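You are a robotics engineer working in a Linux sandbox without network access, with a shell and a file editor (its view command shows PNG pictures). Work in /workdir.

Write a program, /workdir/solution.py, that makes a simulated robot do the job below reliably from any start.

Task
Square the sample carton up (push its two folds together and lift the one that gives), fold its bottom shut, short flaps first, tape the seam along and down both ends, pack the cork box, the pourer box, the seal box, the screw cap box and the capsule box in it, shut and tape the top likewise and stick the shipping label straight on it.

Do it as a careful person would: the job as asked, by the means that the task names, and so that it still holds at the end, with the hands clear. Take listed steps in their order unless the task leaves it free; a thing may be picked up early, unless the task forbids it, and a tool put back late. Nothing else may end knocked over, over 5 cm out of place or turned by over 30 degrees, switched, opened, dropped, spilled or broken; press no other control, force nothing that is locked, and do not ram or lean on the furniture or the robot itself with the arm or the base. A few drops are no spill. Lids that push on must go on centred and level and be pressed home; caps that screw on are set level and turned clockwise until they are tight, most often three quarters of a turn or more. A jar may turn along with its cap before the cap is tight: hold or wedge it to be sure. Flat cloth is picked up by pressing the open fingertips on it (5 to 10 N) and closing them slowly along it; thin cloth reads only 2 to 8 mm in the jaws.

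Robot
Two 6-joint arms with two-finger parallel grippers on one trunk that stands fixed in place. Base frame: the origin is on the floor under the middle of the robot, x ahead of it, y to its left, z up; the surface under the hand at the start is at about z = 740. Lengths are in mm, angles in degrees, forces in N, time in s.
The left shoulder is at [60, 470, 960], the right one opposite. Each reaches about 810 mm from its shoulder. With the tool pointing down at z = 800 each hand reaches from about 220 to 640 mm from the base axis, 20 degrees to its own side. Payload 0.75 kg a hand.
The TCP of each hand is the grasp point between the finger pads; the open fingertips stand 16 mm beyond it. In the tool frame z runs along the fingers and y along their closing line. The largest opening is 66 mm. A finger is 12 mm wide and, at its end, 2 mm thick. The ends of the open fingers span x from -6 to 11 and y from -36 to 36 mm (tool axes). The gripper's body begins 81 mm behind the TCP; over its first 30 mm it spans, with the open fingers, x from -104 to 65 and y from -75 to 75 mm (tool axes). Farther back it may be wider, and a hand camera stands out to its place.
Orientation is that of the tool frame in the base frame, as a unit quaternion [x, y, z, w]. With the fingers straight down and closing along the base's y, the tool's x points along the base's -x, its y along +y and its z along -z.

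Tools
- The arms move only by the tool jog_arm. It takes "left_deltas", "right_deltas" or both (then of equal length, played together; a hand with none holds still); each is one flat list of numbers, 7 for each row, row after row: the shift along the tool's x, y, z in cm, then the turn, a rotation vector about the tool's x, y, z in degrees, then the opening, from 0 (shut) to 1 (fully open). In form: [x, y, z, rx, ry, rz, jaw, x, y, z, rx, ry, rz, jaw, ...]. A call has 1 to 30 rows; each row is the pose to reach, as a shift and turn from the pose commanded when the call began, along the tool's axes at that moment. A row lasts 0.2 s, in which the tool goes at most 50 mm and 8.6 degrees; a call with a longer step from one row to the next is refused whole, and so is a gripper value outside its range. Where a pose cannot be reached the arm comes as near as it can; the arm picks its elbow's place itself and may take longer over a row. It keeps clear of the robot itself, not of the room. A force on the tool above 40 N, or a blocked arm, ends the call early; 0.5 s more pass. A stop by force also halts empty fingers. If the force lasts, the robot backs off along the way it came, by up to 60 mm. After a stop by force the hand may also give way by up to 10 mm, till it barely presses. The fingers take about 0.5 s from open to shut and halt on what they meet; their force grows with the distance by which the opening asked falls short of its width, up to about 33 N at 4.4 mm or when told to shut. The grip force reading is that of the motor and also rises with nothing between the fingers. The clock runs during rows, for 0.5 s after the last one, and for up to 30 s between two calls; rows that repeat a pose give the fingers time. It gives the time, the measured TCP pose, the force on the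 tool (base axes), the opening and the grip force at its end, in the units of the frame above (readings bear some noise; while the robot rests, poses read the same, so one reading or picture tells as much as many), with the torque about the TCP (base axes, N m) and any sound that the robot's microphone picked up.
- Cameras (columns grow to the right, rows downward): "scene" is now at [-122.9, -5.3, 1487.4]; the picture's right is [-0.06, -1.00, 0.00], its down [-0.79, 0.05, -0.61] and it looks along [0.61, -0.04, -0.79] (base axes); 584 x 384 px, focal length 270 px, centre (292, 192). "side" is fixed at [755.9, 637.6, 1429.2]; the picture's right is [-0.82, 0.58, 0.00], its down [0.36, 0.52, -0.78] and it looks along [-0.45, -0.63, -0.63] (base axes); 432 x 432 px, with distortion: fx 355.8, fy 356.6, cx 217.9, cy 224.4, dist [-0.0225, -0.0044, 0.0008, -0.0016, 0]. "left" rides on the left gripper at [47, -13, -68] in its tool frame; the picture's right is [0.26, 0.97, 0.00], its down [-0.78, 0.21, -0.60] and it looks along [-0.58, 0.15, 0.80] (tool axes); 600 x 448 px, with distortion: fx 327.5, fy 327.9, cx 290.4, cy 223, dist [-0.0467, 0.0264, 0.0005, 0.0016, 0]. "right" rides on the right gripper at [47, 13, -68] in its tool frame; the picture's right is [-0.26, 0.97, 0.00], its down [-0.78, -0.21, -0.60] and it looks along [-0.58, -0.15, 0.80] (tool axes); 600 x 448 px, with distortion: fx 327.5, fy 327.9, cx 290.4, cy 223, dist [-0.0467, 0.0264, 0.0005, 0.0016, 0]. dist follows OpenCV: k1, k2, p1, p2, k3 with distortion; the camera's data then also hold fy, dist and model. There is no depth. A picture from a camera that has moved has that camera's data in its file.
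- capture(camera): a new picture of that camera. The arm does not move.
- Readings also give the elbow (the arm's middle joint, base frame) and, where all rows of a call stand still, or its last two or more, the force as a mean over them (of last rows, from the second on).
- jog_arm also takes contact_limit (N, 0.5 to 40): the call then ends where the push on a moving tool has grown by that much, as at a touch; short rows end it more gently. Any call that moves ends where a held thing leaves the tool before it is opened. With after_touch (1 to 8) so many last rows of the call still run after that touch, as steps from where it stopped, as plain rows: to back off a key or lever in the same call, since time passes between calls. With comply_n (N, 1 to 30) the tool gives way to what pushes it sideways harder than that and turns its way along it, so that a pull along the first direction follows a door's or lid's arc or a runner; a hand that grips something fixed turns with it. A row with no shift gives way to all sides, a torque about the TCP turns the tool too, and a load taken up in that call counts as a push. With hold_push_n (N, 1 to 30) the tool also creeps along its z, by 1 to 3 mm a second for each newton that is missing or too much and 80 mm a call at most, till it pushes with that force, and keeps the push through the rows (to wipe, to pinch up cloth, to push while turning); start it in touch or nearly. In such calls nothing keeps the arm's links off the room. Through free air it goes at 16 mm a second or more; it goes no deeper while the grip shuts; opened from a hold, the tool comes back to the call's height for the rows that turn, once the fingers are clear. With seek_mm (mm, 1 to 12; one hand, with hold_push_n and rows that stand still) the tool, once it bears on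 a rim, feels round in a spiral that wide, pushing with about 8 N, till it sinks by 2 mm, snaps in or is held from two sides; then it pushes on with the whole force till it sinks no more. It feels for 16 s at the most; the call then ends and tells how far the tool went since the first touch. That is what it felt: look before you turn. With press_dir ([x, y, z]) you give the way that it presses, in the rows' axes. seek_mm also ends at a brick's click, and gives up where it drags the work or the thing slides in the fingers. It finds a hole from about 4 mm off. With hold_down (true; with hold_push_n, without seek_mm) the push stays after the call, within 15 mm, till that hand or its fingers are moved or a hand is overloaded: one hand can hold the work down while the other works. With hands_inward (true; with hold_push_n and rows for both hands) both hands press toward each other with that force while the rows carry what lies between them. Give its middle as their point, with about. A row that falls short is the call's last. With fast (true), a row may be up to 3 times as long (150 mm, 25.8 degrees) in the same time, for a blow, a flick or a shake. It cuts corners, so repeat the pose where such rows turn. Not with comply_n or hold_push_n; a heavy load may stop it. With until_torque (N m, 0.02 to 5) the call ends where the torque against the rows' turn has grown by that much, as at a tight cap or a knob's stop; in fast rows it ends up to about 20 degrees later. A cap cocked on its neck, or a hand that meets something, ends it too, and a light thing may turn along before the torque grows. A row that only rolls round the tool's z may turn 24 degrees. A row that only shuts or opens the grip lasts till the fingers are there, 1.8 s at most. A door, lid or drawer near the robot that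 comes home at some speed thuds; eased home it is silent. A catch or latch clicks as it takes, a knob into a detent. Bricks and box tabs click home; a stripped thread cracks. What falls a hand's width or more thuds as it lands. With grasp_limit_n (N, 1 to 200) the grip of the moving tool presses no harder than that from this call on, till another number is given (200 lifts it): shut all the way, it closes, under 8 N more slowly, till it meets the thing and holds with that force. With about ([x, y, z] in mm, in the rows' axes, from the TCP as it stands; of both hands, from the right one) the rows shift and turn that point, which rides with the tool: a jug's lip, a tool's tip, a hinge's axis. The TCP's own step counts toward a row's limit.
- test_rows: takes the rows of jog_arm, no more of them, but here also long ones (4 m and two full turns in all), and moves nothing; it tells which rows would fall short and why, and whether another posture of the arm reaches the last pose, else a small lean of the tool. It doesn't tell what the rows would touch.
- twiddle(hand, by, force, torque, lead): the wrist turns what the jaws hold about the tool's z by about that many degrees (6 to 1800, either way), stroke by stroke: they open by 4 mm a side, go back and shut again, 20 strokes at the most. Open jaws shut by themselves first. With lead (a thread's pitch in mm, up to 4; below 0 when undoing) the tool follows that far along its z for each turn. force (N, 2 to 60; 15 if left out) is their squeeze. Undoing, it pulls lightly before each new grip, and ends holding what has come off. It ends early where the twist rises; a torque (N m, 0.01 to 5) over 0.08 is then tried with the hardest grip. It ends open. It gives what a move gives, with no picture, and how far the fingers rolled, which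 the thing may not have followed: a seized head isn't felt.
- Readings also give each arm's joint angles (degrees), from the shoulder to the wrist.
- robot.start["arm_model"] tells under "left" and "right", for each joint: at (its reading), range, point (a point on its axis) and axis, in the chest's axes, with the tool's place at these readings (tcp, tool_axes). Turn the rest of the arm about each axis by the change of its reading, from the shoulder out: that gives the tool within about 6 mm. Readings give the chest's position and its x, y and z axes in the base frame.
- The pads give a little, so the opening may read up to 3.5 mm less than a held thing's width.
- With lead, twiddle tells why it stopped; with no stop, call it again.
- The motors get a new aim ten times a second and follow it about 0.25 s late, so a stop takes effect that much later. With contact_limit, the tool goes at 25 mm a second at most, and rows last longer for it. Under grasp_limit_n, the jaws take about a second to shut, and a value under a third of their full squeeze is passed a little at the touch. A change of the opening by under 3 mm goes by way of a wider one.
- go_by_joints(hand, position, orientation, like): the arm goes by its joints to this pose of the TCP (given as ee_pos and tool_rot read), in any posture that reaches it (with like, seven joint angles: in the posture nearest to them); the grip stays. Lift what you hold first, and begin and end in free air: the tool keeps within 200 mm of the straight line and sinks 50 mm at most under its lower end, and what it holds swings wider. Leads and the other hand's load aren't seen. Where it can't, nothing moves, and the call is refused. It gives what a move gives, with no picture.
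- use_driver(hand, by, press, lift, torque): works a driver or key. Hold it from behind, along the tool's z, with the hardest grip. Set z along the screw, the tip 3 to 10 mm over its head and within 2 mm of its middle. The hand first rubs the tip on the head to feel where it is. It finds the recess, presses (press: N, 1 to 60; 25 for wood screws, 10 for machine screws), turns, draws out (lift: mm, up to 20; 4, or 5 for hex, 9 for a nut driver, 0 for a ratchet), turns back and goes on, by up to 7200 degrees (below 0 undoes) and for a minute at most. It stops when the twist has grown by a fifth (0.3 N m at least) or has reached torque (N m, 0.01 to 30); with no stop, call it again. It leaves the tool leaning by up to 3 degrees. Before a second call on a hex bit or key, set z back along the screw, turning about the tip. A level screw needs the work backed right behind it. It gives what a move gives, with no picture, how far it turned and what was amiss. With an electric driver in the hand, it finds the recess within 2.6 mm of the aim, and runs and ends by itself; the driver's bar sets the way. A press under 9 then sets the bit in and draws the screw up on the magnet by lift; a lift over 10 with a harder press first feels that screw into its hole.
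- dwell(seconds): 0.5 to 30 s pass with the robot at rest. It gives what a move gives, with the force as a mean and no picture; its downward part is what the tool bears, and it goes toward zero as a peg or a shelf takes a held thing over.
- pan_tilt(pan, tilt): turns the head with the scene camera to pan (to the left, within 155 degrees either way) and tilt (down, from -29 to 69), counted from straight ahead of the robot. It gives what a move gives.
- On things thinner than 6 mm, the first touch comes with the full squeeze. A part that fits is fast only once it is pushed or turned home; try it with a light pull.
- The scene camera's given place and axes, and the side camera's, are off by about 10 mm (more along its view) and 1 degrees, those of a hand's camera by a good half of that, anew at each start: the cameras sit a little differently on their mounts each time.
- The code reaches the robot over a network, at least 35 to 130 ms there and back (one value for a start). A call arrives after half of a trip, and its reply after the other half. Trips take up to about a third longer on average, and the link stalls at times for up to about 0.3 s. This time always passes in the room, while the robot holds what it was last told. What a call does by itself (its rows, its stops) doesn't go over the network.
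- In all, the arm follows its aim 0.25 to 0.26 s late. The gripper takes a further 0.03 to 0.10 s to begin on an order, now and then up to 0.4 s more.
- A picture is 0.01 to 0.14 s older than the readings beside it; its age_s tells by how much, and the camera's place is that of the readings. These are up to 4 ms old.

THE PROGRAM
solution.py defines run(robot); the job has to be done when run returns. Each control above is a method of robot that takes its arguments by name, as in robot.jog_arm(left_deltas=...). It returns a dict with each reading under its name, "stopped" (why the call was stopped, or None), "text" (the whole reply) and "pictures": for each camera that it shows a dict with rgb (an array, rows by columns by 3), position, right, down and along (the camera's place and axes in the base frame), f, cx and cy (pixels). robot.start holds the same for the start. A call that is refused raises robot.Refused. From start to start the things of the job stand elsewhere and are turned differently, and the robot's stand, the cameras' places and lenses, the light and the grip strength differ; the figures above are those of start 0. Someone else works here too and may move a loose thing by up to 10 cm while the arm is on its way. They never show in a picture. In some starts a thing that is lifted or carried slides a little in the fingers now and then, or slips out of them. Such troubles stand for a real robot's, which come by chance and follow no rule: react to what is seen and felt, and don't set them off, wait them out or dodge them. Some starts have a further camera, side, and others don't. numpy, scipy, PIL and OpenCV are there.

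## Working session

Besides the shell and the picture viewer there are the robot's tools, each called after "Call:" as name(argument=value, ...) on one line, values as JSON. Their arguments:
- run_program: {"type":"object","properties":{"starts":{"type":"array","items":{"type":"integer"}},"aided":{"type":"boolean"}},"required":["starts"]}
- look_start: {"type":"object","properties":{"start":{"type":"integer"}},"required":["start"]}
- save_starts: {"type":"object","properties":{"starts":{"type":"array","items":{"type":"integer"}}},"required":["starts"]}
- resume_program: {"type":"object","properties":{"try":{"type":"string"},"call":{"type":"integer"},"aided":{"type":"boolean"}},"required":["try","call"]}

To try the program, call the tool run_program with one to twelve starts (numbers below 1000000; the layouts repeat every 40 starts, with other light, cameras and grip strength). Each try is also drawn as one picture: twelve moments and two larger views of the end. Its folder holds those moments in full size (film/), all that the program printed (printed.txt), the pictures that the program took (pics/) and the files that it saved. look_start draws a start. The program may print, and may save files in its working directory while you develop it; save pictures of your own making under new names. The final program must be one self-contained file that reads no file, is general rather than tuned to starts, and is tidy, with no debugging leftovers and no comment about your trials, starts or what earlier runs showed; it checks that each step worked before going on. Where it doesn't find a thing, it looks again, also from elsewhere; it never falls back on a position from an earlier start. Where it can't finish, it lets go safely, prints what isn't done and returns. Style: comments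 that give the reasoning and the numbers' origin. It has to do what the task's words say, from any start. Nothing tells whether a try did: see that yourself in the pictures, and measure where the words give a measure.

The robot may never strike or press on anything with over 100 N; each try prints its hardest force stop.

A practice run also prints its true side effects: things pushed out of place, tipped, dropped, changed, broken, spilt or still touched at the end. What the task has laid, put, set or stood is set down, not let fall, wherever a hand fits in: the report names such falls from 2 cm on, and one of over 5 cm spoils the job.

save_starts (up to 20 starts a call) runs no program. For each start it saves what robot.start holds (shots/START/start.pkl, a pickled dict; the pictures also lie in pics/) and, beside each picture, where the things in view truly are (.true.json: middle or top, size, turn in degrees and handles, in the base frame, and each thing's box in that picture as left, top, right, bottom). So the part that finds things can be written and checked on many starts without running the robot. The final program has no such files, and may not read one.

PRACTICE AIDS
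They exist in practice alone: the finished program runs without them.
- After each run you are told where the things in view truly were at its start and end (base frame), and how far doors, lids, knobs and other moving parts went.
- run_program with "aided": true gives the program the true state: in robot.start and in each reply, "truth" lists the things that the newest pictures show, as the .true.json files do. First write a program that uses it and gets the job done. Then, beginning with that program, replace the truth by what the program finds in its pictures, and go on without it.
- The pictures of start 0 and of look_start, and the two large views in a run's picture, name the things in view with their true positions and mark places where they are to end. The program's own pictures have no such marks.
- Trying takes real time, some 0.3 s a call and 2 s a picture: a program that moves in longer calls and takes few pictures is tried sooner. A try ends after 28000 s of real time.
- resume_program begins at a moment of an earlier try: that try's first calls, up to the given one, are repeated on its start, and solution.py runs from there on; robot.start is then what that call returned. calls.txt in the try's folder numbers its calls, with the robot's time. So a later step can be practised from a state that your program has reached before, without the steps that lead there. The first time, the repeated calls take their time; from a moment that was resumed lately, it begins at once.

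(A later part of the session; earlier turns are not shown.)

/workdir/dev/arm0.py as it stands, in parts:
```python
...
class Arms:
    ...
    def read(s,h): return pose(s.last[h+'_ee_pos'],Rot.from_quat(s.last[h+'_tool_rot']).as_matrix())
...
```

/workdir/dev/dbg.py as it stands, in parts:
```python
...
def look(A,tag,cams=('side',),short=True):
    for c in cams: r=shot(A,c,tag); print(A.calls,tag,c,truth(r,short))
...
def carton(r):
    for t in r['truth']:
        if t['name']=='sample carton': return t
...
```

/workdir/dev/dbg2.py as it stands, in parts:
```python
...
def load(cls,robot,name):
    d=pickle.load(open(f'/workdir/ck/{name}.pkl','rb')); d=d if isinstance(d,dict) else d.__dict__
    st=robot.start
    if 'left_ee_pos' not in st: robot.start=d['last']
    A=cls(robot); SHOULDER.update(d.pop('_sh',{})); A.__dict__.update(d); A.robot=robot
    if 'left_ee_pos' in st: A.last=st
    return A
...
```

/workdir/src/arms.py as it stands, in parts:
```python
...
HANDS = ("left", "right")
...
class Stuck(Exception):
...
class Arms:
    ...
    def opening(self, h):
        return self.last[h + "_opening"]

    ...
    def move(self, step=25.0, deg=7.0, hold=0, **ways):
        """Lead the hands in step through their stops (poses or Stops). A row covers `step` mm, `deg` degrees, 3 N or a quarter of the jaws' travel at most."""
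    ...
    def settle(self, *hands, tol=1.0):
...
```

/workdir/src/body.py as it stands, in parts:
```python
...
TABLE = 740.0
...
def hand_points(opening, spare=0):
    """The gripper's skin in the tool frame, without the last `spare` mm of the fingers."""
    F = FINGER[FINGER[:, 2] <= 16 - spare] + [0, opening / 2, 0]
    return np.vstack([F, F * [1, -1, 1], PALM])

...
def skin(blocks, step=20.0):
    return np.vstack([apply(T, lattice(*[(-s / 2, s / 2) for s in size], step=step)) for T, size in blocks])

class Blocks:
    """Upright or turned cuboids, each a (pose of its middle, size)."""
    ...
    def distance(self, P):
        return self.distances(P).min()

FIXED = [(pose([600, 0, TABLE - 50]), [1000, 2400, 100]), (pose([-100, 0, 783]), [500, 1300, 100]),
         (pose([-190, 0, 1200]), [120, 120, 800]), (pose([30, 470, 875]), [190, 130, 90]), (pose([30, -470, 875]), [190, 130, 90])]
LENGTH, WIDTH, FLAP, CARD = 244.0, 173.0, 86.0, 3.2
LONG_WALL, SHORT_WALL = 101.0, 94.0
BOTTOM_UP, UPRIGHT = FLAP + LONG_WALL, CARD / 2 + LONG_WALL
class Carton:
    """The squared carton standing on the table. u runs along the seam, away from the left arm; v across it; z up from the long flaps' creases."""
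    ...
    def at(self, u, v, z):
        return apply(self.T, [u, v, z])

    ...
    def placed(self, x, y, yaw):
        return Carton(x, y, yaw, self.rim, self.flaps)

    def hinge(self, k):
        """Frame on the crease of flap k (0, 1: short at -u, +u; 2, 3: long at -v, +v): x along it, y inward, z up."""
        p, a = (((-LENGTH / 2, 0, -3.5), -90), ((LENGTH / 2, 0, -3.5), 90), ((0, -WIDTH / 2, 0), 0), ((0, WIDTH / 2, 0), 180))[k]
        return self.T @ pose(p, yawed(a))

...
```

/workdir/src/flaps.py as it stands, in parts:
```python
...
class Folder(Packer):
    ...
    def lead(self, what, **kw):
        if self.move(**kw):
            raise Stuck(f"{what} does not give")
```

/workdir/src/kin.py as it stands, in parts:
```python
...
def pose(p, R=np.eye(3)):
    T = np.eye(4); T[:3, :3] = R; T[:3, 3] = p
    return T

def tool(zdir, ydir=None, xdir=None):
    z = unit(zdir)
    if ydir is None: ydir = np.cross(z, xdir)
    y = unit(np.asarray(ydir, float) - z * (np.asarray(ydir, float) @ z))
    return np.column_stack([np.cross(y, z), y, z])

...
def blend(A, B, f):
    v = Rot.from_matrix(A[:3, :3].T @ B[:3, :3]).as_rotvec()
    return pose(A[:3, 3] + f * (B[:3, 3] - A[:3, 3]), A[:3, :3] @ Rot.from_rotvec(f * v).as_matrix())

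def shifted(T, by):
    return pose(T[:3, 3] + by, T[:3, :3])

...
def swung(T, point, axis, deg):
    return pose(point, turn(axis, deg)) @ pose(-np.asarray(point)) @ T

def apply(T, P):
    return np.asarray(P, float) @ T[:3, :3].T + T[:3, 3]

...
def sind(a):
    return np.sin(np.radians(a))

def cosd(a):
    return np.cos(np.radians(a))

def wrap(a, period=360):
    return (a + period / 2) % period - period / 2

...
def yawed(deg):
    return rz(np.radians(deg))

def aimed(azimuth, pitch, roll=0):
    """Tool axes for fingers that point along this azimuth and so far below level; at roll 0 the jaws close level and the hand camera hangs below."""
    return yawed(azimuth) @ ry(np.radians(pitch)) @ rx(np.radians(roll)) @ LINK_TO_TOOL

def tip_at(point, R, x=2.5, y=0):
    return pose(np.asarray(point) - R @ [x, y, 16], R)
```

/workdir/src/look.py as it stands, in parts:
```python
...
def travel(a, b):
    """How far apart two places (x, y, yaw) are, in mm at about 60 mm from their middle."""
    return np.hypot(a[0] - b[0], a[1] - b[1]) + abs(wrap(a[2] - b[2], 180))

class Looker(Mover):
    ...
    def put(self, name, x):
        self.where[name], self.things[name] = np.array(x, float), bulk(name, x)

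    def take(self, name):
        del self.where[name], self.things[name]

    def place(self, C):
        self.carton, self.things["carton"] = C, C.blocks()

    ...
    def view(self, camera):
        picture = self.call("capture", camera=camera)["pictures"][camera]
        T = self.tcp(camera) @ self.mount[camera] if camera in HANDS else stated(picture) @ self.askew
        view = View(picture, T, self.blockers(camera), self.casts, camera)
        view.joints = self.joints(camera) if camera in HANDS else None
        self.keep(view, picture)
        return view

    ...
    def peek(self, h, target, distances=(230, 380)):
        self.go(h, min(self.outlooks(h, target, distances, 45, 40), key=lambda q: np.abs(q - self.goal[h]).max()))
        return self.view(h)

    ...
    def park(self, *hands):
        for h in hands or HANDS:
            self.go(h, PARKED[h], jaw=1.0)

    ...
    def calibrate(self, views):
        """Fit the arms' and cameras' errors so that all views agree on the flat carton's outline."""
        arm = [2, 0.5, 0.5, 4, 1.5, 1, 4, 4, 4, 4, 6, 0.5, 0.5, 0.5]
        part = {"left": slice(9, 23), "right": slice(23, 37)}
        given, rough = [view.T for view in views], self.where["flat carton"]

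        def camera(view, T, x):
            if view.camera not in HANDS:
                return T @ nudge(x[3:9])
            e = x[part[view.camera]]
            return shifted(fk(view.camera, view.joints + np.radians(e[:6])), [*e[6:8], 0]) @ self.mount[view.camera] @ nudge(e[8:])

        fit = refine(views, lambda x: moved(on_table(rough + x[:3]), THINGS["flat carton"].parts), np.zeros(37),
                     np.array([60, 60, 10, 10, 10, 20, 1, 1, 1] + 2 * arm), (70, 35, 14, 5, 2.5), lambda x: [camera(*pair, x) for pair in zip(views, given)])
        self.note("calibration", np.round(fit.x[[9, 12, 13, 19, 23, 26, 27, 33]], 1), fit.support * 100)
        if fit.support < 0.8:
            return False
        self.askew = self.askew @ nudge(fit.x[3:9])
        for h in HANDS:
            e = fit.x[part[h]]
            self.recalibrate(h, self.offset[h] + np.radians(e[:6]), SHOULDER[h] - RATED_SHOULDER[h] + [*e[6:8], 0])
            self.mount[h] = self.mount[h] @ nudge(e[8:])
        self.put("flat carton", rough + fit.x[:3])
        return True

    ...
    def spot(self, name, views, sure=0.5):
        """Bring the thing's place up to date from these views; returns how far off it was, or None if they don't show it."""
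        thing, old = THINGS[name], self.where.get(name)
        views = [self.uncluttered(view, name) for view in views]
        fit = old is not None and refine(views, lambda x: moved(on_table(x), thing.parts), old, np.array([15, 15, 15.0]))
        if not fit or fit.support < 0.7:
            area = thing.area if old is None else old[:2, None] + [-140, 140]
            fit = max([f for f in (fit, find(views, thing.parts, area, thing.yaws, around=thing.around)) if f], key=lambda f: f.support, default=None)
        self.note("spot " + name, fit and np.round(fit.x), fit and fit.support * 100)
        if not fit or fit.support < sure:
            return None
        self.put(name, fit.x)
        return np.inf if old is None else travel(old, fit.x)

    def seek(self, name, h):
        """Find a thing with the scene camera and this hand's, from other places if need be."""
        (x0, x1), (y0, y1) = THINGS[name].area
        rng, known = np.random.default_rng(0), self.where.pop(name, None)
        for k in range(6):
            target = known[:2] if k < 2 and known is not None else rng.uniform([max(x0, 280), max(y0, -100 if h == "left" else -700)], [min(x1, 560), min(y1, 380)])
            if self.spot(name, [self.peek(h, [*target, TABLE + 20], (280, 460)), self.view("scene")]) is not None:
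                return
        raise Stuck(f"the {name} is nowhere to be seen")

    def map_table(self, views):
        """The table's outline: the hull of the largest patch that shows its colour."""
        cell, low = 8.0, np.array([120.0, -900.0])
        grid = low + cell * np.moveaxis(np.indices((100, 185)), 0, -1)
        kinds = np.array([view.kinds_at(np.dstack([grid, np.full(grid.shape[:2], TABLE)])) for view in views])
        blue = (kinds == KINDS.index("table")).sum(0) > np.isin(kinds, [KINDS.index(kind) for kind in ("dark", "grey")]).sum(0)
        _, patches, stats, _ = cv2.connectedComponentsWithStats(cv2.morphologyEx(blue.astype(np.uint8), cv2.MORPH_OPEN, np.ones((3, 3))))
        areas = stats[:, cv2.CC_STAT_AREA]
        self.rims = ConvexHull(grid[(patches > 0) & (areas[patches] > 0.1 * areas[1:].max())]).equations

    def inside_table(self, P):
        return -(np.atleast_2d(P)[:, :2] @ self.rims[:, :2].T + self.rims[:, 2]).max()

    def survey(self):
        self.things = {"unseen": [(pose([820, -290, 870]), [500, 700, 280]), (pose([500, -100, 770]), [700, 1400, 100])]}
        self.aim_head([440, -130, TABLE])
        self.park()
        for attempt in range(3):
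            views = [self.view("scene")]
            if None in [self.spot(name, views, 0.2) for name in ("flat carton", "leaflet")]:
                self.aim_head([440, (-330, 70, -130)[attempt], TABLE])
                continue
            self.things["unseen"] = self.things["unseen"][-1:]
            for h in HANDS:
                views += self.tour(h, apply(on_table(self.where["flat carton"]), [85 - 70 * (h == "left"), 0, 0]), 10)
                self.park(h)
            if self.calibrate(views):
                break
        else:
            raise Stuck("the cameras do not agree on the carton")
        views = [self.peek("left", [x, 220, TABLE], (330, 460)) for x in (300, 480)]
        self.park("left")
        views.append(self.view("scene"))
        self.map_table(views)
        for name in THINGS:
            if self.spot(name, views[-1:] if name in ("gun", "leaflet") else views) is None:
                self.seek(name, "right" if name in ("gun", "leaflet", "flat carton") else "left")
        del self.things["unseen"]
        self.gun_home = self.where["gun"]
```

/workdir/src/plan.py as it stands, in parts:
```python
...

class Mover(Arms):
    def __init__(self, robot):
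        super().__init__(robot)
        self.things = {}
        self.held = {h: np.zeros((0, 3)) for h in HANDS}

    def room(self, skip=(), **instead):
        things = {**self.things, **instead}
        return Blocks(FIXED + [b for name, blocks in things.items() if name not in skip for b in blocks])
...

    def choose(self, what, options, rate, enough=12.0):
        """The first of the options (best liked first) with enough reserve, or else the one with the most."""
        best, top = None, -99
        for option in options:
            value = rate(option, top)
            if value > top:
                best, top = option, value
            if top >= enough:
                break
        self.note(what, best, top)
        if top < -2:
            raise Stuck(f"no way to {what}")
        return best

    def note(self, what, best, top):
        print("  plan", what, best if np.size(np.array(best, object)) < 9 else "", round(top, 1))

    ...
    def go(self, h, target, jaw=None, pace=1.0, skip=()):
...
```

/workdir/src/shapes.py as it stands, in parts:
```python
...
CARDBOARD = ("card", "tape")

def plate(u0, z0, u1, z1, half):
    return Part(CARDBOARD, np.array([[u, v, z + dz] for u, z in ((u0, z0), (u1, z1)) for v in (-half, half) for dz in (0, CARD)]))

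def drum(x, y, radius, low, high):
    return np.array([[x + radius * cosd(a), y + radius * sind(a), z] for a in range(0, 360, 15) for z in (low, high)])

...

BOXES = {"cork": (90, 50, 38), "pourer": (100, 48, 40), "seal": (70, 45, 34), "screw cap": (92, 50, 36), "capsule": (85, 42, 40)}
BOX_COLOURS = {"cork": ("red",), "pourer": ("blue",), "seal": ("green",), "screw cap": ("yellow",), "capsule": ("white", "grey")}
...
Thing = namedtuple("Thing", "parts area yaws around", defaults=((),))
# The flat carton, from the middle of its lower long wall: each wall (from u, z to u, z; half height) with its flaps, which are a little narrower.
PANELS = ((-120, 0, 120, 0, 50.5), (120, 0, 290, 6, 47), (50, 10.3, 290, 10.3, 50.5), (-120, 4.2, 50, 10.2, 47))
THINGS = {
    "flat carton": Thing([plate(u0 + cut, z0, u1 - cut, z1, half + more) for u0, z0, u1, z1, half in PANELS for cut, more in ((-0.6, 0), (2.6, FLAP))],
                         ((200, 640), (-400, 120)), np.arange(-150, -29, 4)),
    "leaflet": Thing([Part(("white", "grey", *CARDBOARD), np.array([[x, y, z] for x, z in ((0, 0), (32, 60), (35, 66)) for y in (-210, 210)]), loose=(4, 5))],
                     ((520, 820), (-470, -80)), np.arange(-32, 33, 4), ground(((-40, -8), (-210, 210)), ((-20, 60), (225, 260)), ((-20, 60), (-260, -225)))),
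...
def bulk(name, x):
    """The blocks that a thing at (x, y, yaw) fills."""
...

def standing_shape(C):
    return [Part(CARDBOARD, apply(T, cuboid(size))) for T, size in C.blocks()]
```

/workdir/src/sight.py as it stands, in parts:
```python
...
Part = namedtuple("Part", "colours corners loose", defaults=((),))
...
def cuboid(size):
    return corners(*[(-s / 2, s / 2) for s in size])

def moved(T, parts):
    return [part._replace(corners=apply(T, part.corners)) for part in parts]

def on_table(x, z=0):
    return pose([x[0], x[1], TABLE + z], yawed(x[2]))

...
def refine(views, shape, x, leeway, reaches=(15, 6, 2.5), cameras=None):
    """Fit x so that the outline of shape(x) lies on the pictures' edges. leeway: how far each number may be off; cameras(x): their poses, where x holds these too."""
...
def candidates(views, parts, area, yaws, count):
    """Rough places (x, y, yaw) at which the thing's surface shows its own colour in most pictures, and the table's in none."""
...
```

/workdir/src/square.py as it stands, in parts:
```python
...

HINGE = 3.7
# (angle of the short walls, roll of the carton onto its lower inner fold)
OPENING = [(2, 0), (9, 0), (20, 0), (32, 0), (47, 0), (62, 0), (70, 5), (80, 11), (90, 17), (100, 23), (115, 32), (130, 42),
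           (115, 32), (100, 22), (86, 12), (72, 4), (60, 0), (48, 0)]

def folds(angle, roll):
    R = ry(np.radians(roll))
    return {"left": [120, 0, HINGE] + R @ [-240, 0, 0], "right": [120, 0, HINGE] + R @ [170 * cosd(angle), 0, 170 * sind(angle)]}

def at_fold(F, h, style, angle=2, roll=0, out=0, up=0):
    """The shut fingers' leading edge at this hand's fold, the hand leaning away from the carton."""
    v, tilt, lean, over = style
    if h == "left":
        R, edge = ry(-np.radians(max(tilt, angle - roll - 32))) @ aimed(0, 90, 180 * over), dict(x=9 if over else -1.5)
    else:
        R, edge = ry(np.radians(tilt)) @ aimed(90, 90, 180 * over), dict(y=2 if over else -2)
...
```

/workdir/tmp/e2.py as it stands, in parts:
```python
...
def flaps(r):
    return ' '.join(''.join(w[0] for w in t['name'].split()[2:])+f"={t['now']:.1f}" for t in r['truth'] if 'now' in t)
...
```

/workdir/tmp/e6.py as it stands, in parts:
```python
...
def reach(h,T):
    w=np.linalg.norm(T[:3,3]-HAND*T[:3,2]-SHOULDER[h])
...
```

```bash
cd /workdir; python - <<'E'
s=open('src/shapes.py').read()
a=s.index("def plate"); b=s.index("def drum")
s=s[:a]+'''HINGE = 3.7

def lying_blocks(angle):
    """The carton lying on a long wall, from that wall's middle, with its short walls at this angle (2 when flat): each wall, and its flaps."""
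    A, B, side = np.array([-120, 0, HINGE]), np.array([120, 0, HINGE]), 170 * np.array([cosd(angle), 0, sind(angle)])
    blocks = []
    for p, q, height in ((A, B, LONG_WALL), (B, B + side, SHORT_WALL), (B + side, A + side, LONG_WALL), (A + side, A, SHORT_WALL)):
        T = pose((p + q) / 2, ry(-np.arctan2(q[2] - p[2], q[0] - p[0]))) @ pose([0, 0, -2.1])
        blocks += [(T, [np.linalg.norm(q - p) + more, height + flaps, CARD]) for more, flaps in ((1.2, 0), (-5.2, 2 * FLAP))]
    return blocks

def cardboard(blocks):
    return [Part(CARDBOARD, apply(T, cuboid(size))) for T, size in blocks]

'''+s[b:]
a=s.index("# The flat carton, from"); b=s.index("THINGS = {")
s=s[:a]+s[b:]
a=s.index('    "flat carton": Thing('); b=s.index('    "leaflet": Thing(')
s=s[:a]+'''    "flat carton": Thing(cardboard(lying_blocks(2)), ((200, 640), (-400, 120)), np.arange(-150, -29, 4)),
'''+s[b:]
s=s[:s.index("def standing_shape")].rstrip()+"\n"
open('src/shapes.py','w').write(s)

s=open('src/look.py').read()
s=s.replace('''            return None
        self.put(name, fit.x)
        return np.inf if old is None else travel(old, fit.x)
''','''            return None
        if old is None:
            self.put(name, fit.x)
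            return np.inf
        self.put(name, [*fit.x[:2], old[2] + wrap(fit.x[2] - old[2], 180)])
        return travel(old, fit.x)

    def fit_carton(self, views, blocks, x, leeway):
        """Fit a carton made of blocks(the rest of x) at the place x[:3]; if it isn't there, look up to 140 mm around."""
        shape, x = lambda x: moved(on_table(x), cardboard(blocks(x[3:]))), np.array(x, float)
        fit = refine(views, shape, x, np.array([15, 15, 10, *leeway]), (25, 10, 5, 2.5))
        if fit.support < 0.7:
            for start in candidates(views, cardboard(blocks(x[3:])), x[:2, None] + [-140, 140], x[2] + np.arange(-45, 46, 5), 2):
                fit = max(fit, refine(views, shape, np.r_[start, x[3:]], np.array([15, 15, 10, *leeway]), (25, 10, 5, 2.5)), key=lambda f: f.support)
        self.note("carton", np.round(fit.x, 1), fit.support * 100)
        return fit

    def spot_carton(self, views):
        """Bring the standing carton's place up to date, and note how its flaps stand and how far it is out of square."""
        C = self.carton

        def blocks(x):
            shear = pose([0, 0, -TABLE], [[1, sind(x[0]), 0], [0, 1, 0], [0, 0, 1]])
            return [(shear @ T, size) for T, size in Carton(0, 0, 0, C.rim, x[1:]).blocks()]

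        fit = self.fit_carton(views, blocks, [C.x, C.y, C.yaw, 0, *C.flaps], [2, 5, 5, 5, 5])
        if fit.support < 0.5:
            return None
        self.place(C.placed(*fit.x[:3]))
        self.shear, self.flaps_seen = fit.x[3], fit.x[4:]
        return travel([C.x, C.y, C.yaw], fit.x) + abs(C.yaw - fit.x[2])

    def glance(self, *hands):
        return [self.view(camera) for camera in ("scene", *hands)]
''')
open('src/look.py','w').write(s)
E
cat > src/carry.py <<'E'
from look import *

SIDE = {"left": -1, "right": 1}
CLASP = {"left": 1.0, "right": 0.25}

def middle(C):
    return C.T @ pose([0, 0, -LONG_WALL / 2])

def clasp(h, M, tilt, roll, press, high=0):
    """Both open fingertips on the end wall on this hand's side; M is the frame in the middle of the four walls."""
    out = (LENGTH + CARD) / 2 - press + 6.5 * abs(sind(tilt))
    return M @ tip_at([SIDE[h] * out, 0, high], aimed(90 + 90 * SIDE[h], tilt, roll))

Carry = namedtuple("Carry", "frames tilts high result")

def shifting(C, to):
    a, b = middle(C), middle(to)
    return Carry([a] + [shifted(blend(a, b, f), 12 * UP) for f in np.linspace(0, 1, 9)] + [b], [(t, t, t) for t in (35, 42, 28, 50, 58, 15)], 0, to)

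def overturning(C, over, to):
    """Carry it to `over`, then turn it about its seam toward the robot and set it down as `to`."""
    frames = [middle(C)] + [shifted(blend(middle(C), middle(over), f), 15 * UP) for f in np.linspace(0, 1, 5)]
    for f in np.linspace(0, 1, 19)[1:]:
        z = np.interp(f, [0, 0.15, 0.55, 1], [155, 180, 180, UPRIGHT - LONG_WALL / 2 + 25])
        x, y, yaw = np.add([over.x, over.y, over.yaw], f * np.subtract([to.x, to.y, to.yaw], [over.x, over.y, over.yaw]))
        frames.append(pose([x, y, TABLE + z], yawed(yaw) @ rx(np.pi * f)))
    frames.append(shifted(frames[-1], -27 * UP))
    return Carry(frames, [(a, m, -b) for b in (38, 44, 30) for a in (25, 40, 10) for m in (0, -15, 15, -30, 30)], -12, to)

def carry_way(h, carry, roll, tilts):
    frames = carry.frames
    turned = np.array([gap(pose([0, 0, 0], tool(M[:3, 2], xdir=[1, 0, 0])), pose([0, 0, 0], tool(frames[0][:3, 2], xdir=[1, 0, 0])))[1] for M in frames])
    t = np.interp(np.degrees(np.arccos(np.clip([M[2, 2] for M in frames], -1, 1))), [0, 90, 180], tilts)
    presses = [-30] + [12.5] * len(frames) + [-30]
    return [clasp(h, frames[i], t[i], roll, press, carry.high) for i, press in zip([0, *range(len(frames)), -1], presses)]

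class Carrier(Looker):
    def lead(self, what, **kw):
        if self.move(**kw):
            raise Stuck(f"{what} does not give")

    def approach(self, plan, jaws, frame, look):
        """Go to the start of the ways that plan() gives and look again, since things get moved. Returns the ways, put right by what is seen."""
        for _ in range(5):
            ways, before = plan(), frame()
            for h in ways:
                first = ways[h][0]
                self.go(h, first.pose if isinstance(first, Stop) else first, jaw=jaws[h])
            self.settle(*ways, tol=2)
            if look(self.glance(*ways)) < 12:
                D = frame() @ inv(before)
                return {h: [w._replace(pose=w.pose if w.pose is None else D @ w.pose) if isinstance(w, Stop) else D @ w for w in way] for h, way in ways.items()}
        raise Stuck("things keep moving away")

    def follow_carton(self, views):
        off = self.spot_carton(views)
        for h in HANDS:
            if off is None:
                views = views[1:] + [self.peek(h, self.carton.at(0, 0, 0), (330, 480))]
                off = self.spot_carton([self.view("scene")] + views)
        if off is None:
            raise Stuck("the carton is not standing as it should")
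        return off

    def carry_options(self, h, C, carry, room):
        own = Blocks([(inv(carry.frames[0]) @ T, size) for T, size in C.blocks()])
        shape, stub = hand_points(66 * CLASP[h]), hand_points(66 * CLASP[h], 45)

        def rate(option, floor):
            gaps = [own.distance(apply(clasp(h, np.eye(4), t, option[0], 0, carry.high), stub)) for t in option[1]]
            return min(min(gaps) + 4, self.rate(h, carry_way(h, carry, *option), shape, room, floor))

        return [(roll, t) for t in carry.tilts for roll in (0, 180)], rate

    def carry(self, make):
        """Clasp the standing carton by its end walls and lead it as make(carton) says."""
        def plan():
            carry, room = make(self.carton), self.room(["carton"])
            return {h: carry_way(h, carry, *self.choose("carry the carton", *self.carry_options(h, self.carton, carry, room))) for h in HANDS}

        ways = self.approach(plan, CLASP, lambda: self.carton.T, self.follow_carton)
        for part, step in ((slice(0, 2), 10), (slice(2, -1), 18), (slice(-1, None), 10)):
            self.lead("the carton", **{h: ways[h][part] for h in HANDS}, step=step, deg=6)
        self.place(make(self.carton).result)
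        self.follow_carton(self.glance(*HANDS))

    def watch(self, tag):
        pass
E
sed -i '/    turned = np.array/d' src/carry.py
python - <<'E'
s=open('/workdir/src/plan.py').read()
a=s.index("    def choose"); b=s.index("    def note")
s=s[:a]+'''    def choose(self, what, options, rate, enough=12.0):
        top, option = best_of(options, rate, enough)
        self.note(what, option, top)
        if top < -2:
            raise Stuck(f"there is no way to {what}")
        return option

'''+s[b:]
s=s.replace('''class Mover(Arms):''','''def best_of(options, rate, enough=12.0):
    """The first of the options (best liked first) with enough reserve, or else the one with the most; returns the reserve and the option."""
    top, best = -99, None
    for option in options:
        value = rate(option, top)
        if value > top:
            top, best = value, option
        if top >= enough:
            break
    return top, best

class Mover(Arms):''')
open('/workdir/src/plan.py','w').write(s)
E
cat > src/pack.py <<'E'
from carry import *

FLOOR = CARD + 3.5
BOX_WEIGHT = 1.0
# u of the middle, v of the edge that lands first, side toward which the box lies from that edge, what it stands on, and the tilt that mostly suits.
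Slot = namedtuple("Slot", "u v side under tilt")
SLOTS = {"cork": Slot(55, -25, 1, None, 30), "pourer": Slot(55, -24, 1, "cork", 30), "seal": Slot(-48, 30, 1, None, 0),
         "screw cap": Slot(-50, -6, -1, None, 0), "capsule": Slot(-49, -7, -1, "screw cap", 0)}
# end: which way round; tilt along the box and lean across it; slack: how much wider than the box the jaws open.
Grip = namedtuple("Grip", "end tilt lean slack", defaults=(0, 17))

def grips(tilts, leans=(0,)):
    return [Grip(end, tilt, lean, slack) for lean in leans for slack in ((17, 10) if lean == 0 else (20,)) for tilt in tilts for end in (0, 1)]

ANY_GRIP = grips((0, 15, -15, 30, -30, 42, -42, 52, -52), (0, 12, -12, 22, -22))

def grip_on_box(name, tilt, lean=0):
    return pose([0, 0, BOXES[name][2] / 2 - 5 - abs(lean) / 4], rx(np.radians(lean)) @ aimed(0, 90 - tilt))

def jaw_for(name, slack):
    return min(1.0, (BOXES[name][1] + slack) / 66)

def pick_way(name, x, grip):
    T = on_table(x, BOXES[name][2] / 2) @ pose([0, 0, 0], yawed(180 * grip.end)) @ grip_on_box(name, grip.tilt, grip.lean)
    up = UP + sind(grip.lean) * (T[:3, 1] * T[2, 1] - UP) * 0
    return [shifted(T, 55 * UP), shifted(T, 20 * UP), T]

def in_slot(C, name, roll, reverse):
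    slot, (_, width, height) = SLOTS[name], BOXES[name]
    edge = C.T @ pose([slot.u, slot.v, FLOOR + (BOXES[slot.under][2] if slot.under else 0) - C.rim], rx(np.radians(slot.side * roll)))
    return edge @ pose([0, slot.side * width / 2, height / 2], yawed(180 * reverse))

def slot_way(C, name, tilt, roll, reverse, lean):
    """From the slot up to above the flaps; on the way the hand leans by `lean` toward its own end of the carton, which spares reach."""
    T = shifted(in_slot(C, name, roll, reverse) @ grip_on_box(name, tilt), 3 * UP)
    rise = TABLE + UPRIGHT + FLAP + 55 + lean / 2 - T[2, 3]
    leans = -lean * np.array([0, 0, 0, 0, 0.15, 0.35, 0.55, 0.8, 1])
    return [shifted(swung(T, T[:3, 3], C.v, a), z * UP - 1.6 * a * C.u) for z, a in zip(np.linspace(0, rise, 9), leans)]

class Packer(Carrier):
    def slot_plan(self, name, C):
        """The reserve, the hand's tilt and its way into the box's slot. The walls are taken thick, so no point slips through them."""
        walls = [(C.hinge(k) @ pose([0, -25, FLAP - 100]), [LENGTH + 100, 50, 200]) for k in range(4)]
        room = Blocks(FIXED + walls + [(in_slot(C, n, 0, 0), BOXES[n]) for n in list(BOXES)[:list(BOXES).index(name)]])
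        hand, best = hand_points(BOXES[name][1] + 8), (-2, None, None)
        for tilt, reverse, lean, roll in product((0, 8, 26, 33, 40, -8), (0, 1), (0, 12, 24, 36), range(0, 33, 3)):
            way = slot_way(C, name, tilt, roll, reverse, lean)
            value = self.rate("left", way, hand, room, best[0] + 0.4)
            if value > best[0] + 0.4:
                box = skin([(inv(grip_on_box(name, tilt)), BOXES[name])], 35)
                value = min(value, *(room.distance(apply(T, box)) for T in way[1:]))
            if value > best[0] + 0.4:
                best = (value, tilt, way)
        return best

    def best_grip(self, h, name, x, options, room, enough=6):
        return best_of(options, lambda grip, floor: self.rate(h, pick_way(name, x, grip), hand_points(66 * jaw_for(name, grip.slack)), room, floor), enough)

    def holds(self, h, name):
        return abs(self.opening(h) - (BOXES[name][1] - 2)) < 4.5

    def pick(self, h, name, options):
        """Take the box with one of these grips and return that; None if the box has moved to where none will do, or didn't stay in the hand."""
        for _ in range(4):
            value, grip = self.best_grip(h, name, self.where[name], options, self.room([name]))
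            if value < -1:
                return None
            self.go(h, pick_way(name, self.where[name], grip)[0], jaw=jaw_for(name, grip.slack))
            self.settle(h, tol=1.5)
            off = self.spot(name, self.glance(h))
            if off is None:
                self.seek(name, h)
            elif off < 12:
                break
        else:
            return None
        way = pick_way(name, self.where[name], grip)
        self.note("pick " + name, grip, value)
        if not self.move(**{h: way}, step=14):
            self.grip(**{h: 0.0}, hold=4)
            if self.holds(h, name):
                self.held[h], self.load[h] = skin([(inv(grip_on_box(name, grip.tilt)), BOXES[name])], 30), (BOX_WEIGHT, np.zeros(3))
                if not self.move(**{h: way[0]}, step=20) and self.holds(h, name):
                    self.take(name)
                    return grip
        self.empty(h, jaw_for(name, 17))
        self.move(**{h: way[0]}, step=20)
        self.seek(name, h)

    def empty(self, h, jaw):
        self.held[h], self.load[h] = np.zeros((0, 3)), None
        self.grip(**{h: jaw}, hold=2)

    def release(self, h, name, way):
        """Lower the box along the way (given from its end), let go and come back."""
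        self.go(h, way[-1])
        self.settle(h, tol=1.5)
        self.watch("over")
        self.move(**{h: way[-2::-1]}, step=22)
        self.watch("down")
        self.empty(h, jaw_for(name, 8))
        self.move(**{h: way[1:]}, step=30)

    def pack(self, name):
        _, tilt, way = self.slot_plan(name, self.carton)
        options = grips([tilt + off for off in (0, -6, 6, -12, 12)])
        for _ in range(4):
            grip = self.pick("left", name, options)
            if grip:
                break
            self.stage(name)
        dip = BOXES[name][0] / 2 * sind(abs(grip.tilt - tilt))
        self.release("left", name, [shifted(T, dip * UP) for T in way])

    def free_spot(self, h, name, tilt):
        """Where this hand can set the box down, held at this tilt, so that the left hand can take it from there as it needs to. The left hand also keeps it out of the way."""
        room, final = self.room([name]), h == "left"
        later = self.room([name, "flat carton"], carton=self.packing.blocks()) if final else room
        taken = Blocks([block for other, blocks in self.things.items() if other != name for block in blocks])
        next_grips = grips([SLOTS[name].tilt] if final else [0, 20, -20])[:6 - 4 * final]

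        def rate(option, floor):
            x, own = option[0], bulk(name, option[0])
            outline = skin(own, 25)
            value = min(taken.distance(outline) - 12, self.inside_table(outline), Blocks(own).distance(self.keep_out) - 6 if final else 99)
            if value > max(floor, 0):
                value = min(value, self.best_grip(h, name, x, [option[1]], room)[0])
            if value > max(floor, 0):
                value = min(value, self.best_grip("left", name, x, next_grips, later, 10)[0])
            return value

        spots = sorted(product(range(200, 620, 20), range(100, 460, 20) if final else range(-100, 140, 20)),
                       key=lambda p: np.hypot(p[0] - 400, 1.5 * (p[1] - 400)) * final - p[1] * (not final))
        spots = [p for p in spots if min(taken.distance(np.array([[*p, TABLE + 10]])) - 33, self.inside_table(np.array(p)) - 21) > 0]
        return self.choose(f"set the {name} box aside", (((*p, yaw), Grip(0, tilt, 0, 8)) for p in spots for yaw in range(0, 360, 30)), rate, 9)

    def stage(self, name):
        """Set a box aside; where the left hand can't get it, the right one first hands it over by way of the table."""
        for _ in range(5):
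            room = self.room([name])
            values = {h: self.best_grip(h, name, self.where[name], ANY_GRIP, room)[0] for h in HANDS}
            h = "left" if values["left"] >= min(2, values["right"]) else "right"
            if h == "right":
                self.park("left")
            grip = self.pick(h, name, ANY_GRIP)
            if grip:
                x, down = self.free_spot(h, name, grip.tilt)
                self.release(h, name, [shifted(T, (1 + abs(grip.lean) / 4) * UP) for T in pick_way(name, x, down)[::-1]])
                self.put(name, x)
                if self.spot(name, self.glance(h)) is None:
                    self.seek(name, h)
                if h == "left":
                    return
                self.park(h)
        raise Stuck(f"the {name} box cannot be moved")

    def clear(self):
        """Set aside the boxes that lie where the carton or the hands have to go, the easiest to take first."""
        for _ in range(10):
            names = [name for name in BOXES if name in self.where and Blocks(self.things[name]).distance(self.keep_out) < 6]
            if not names:
                return
            self.stage(max(names, key=lambda name: min(6, self.best_grip("left", name, self.where[name], ANY_GRIP, self.room([name]))[0]) + self.where[name][1] / 1e3))
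        raise Stuck("there is no room for the boxes")
E
sed -i '/    up = UP + sind(grip.lean)/d' src/pack.py
```

```text
(no output)
```

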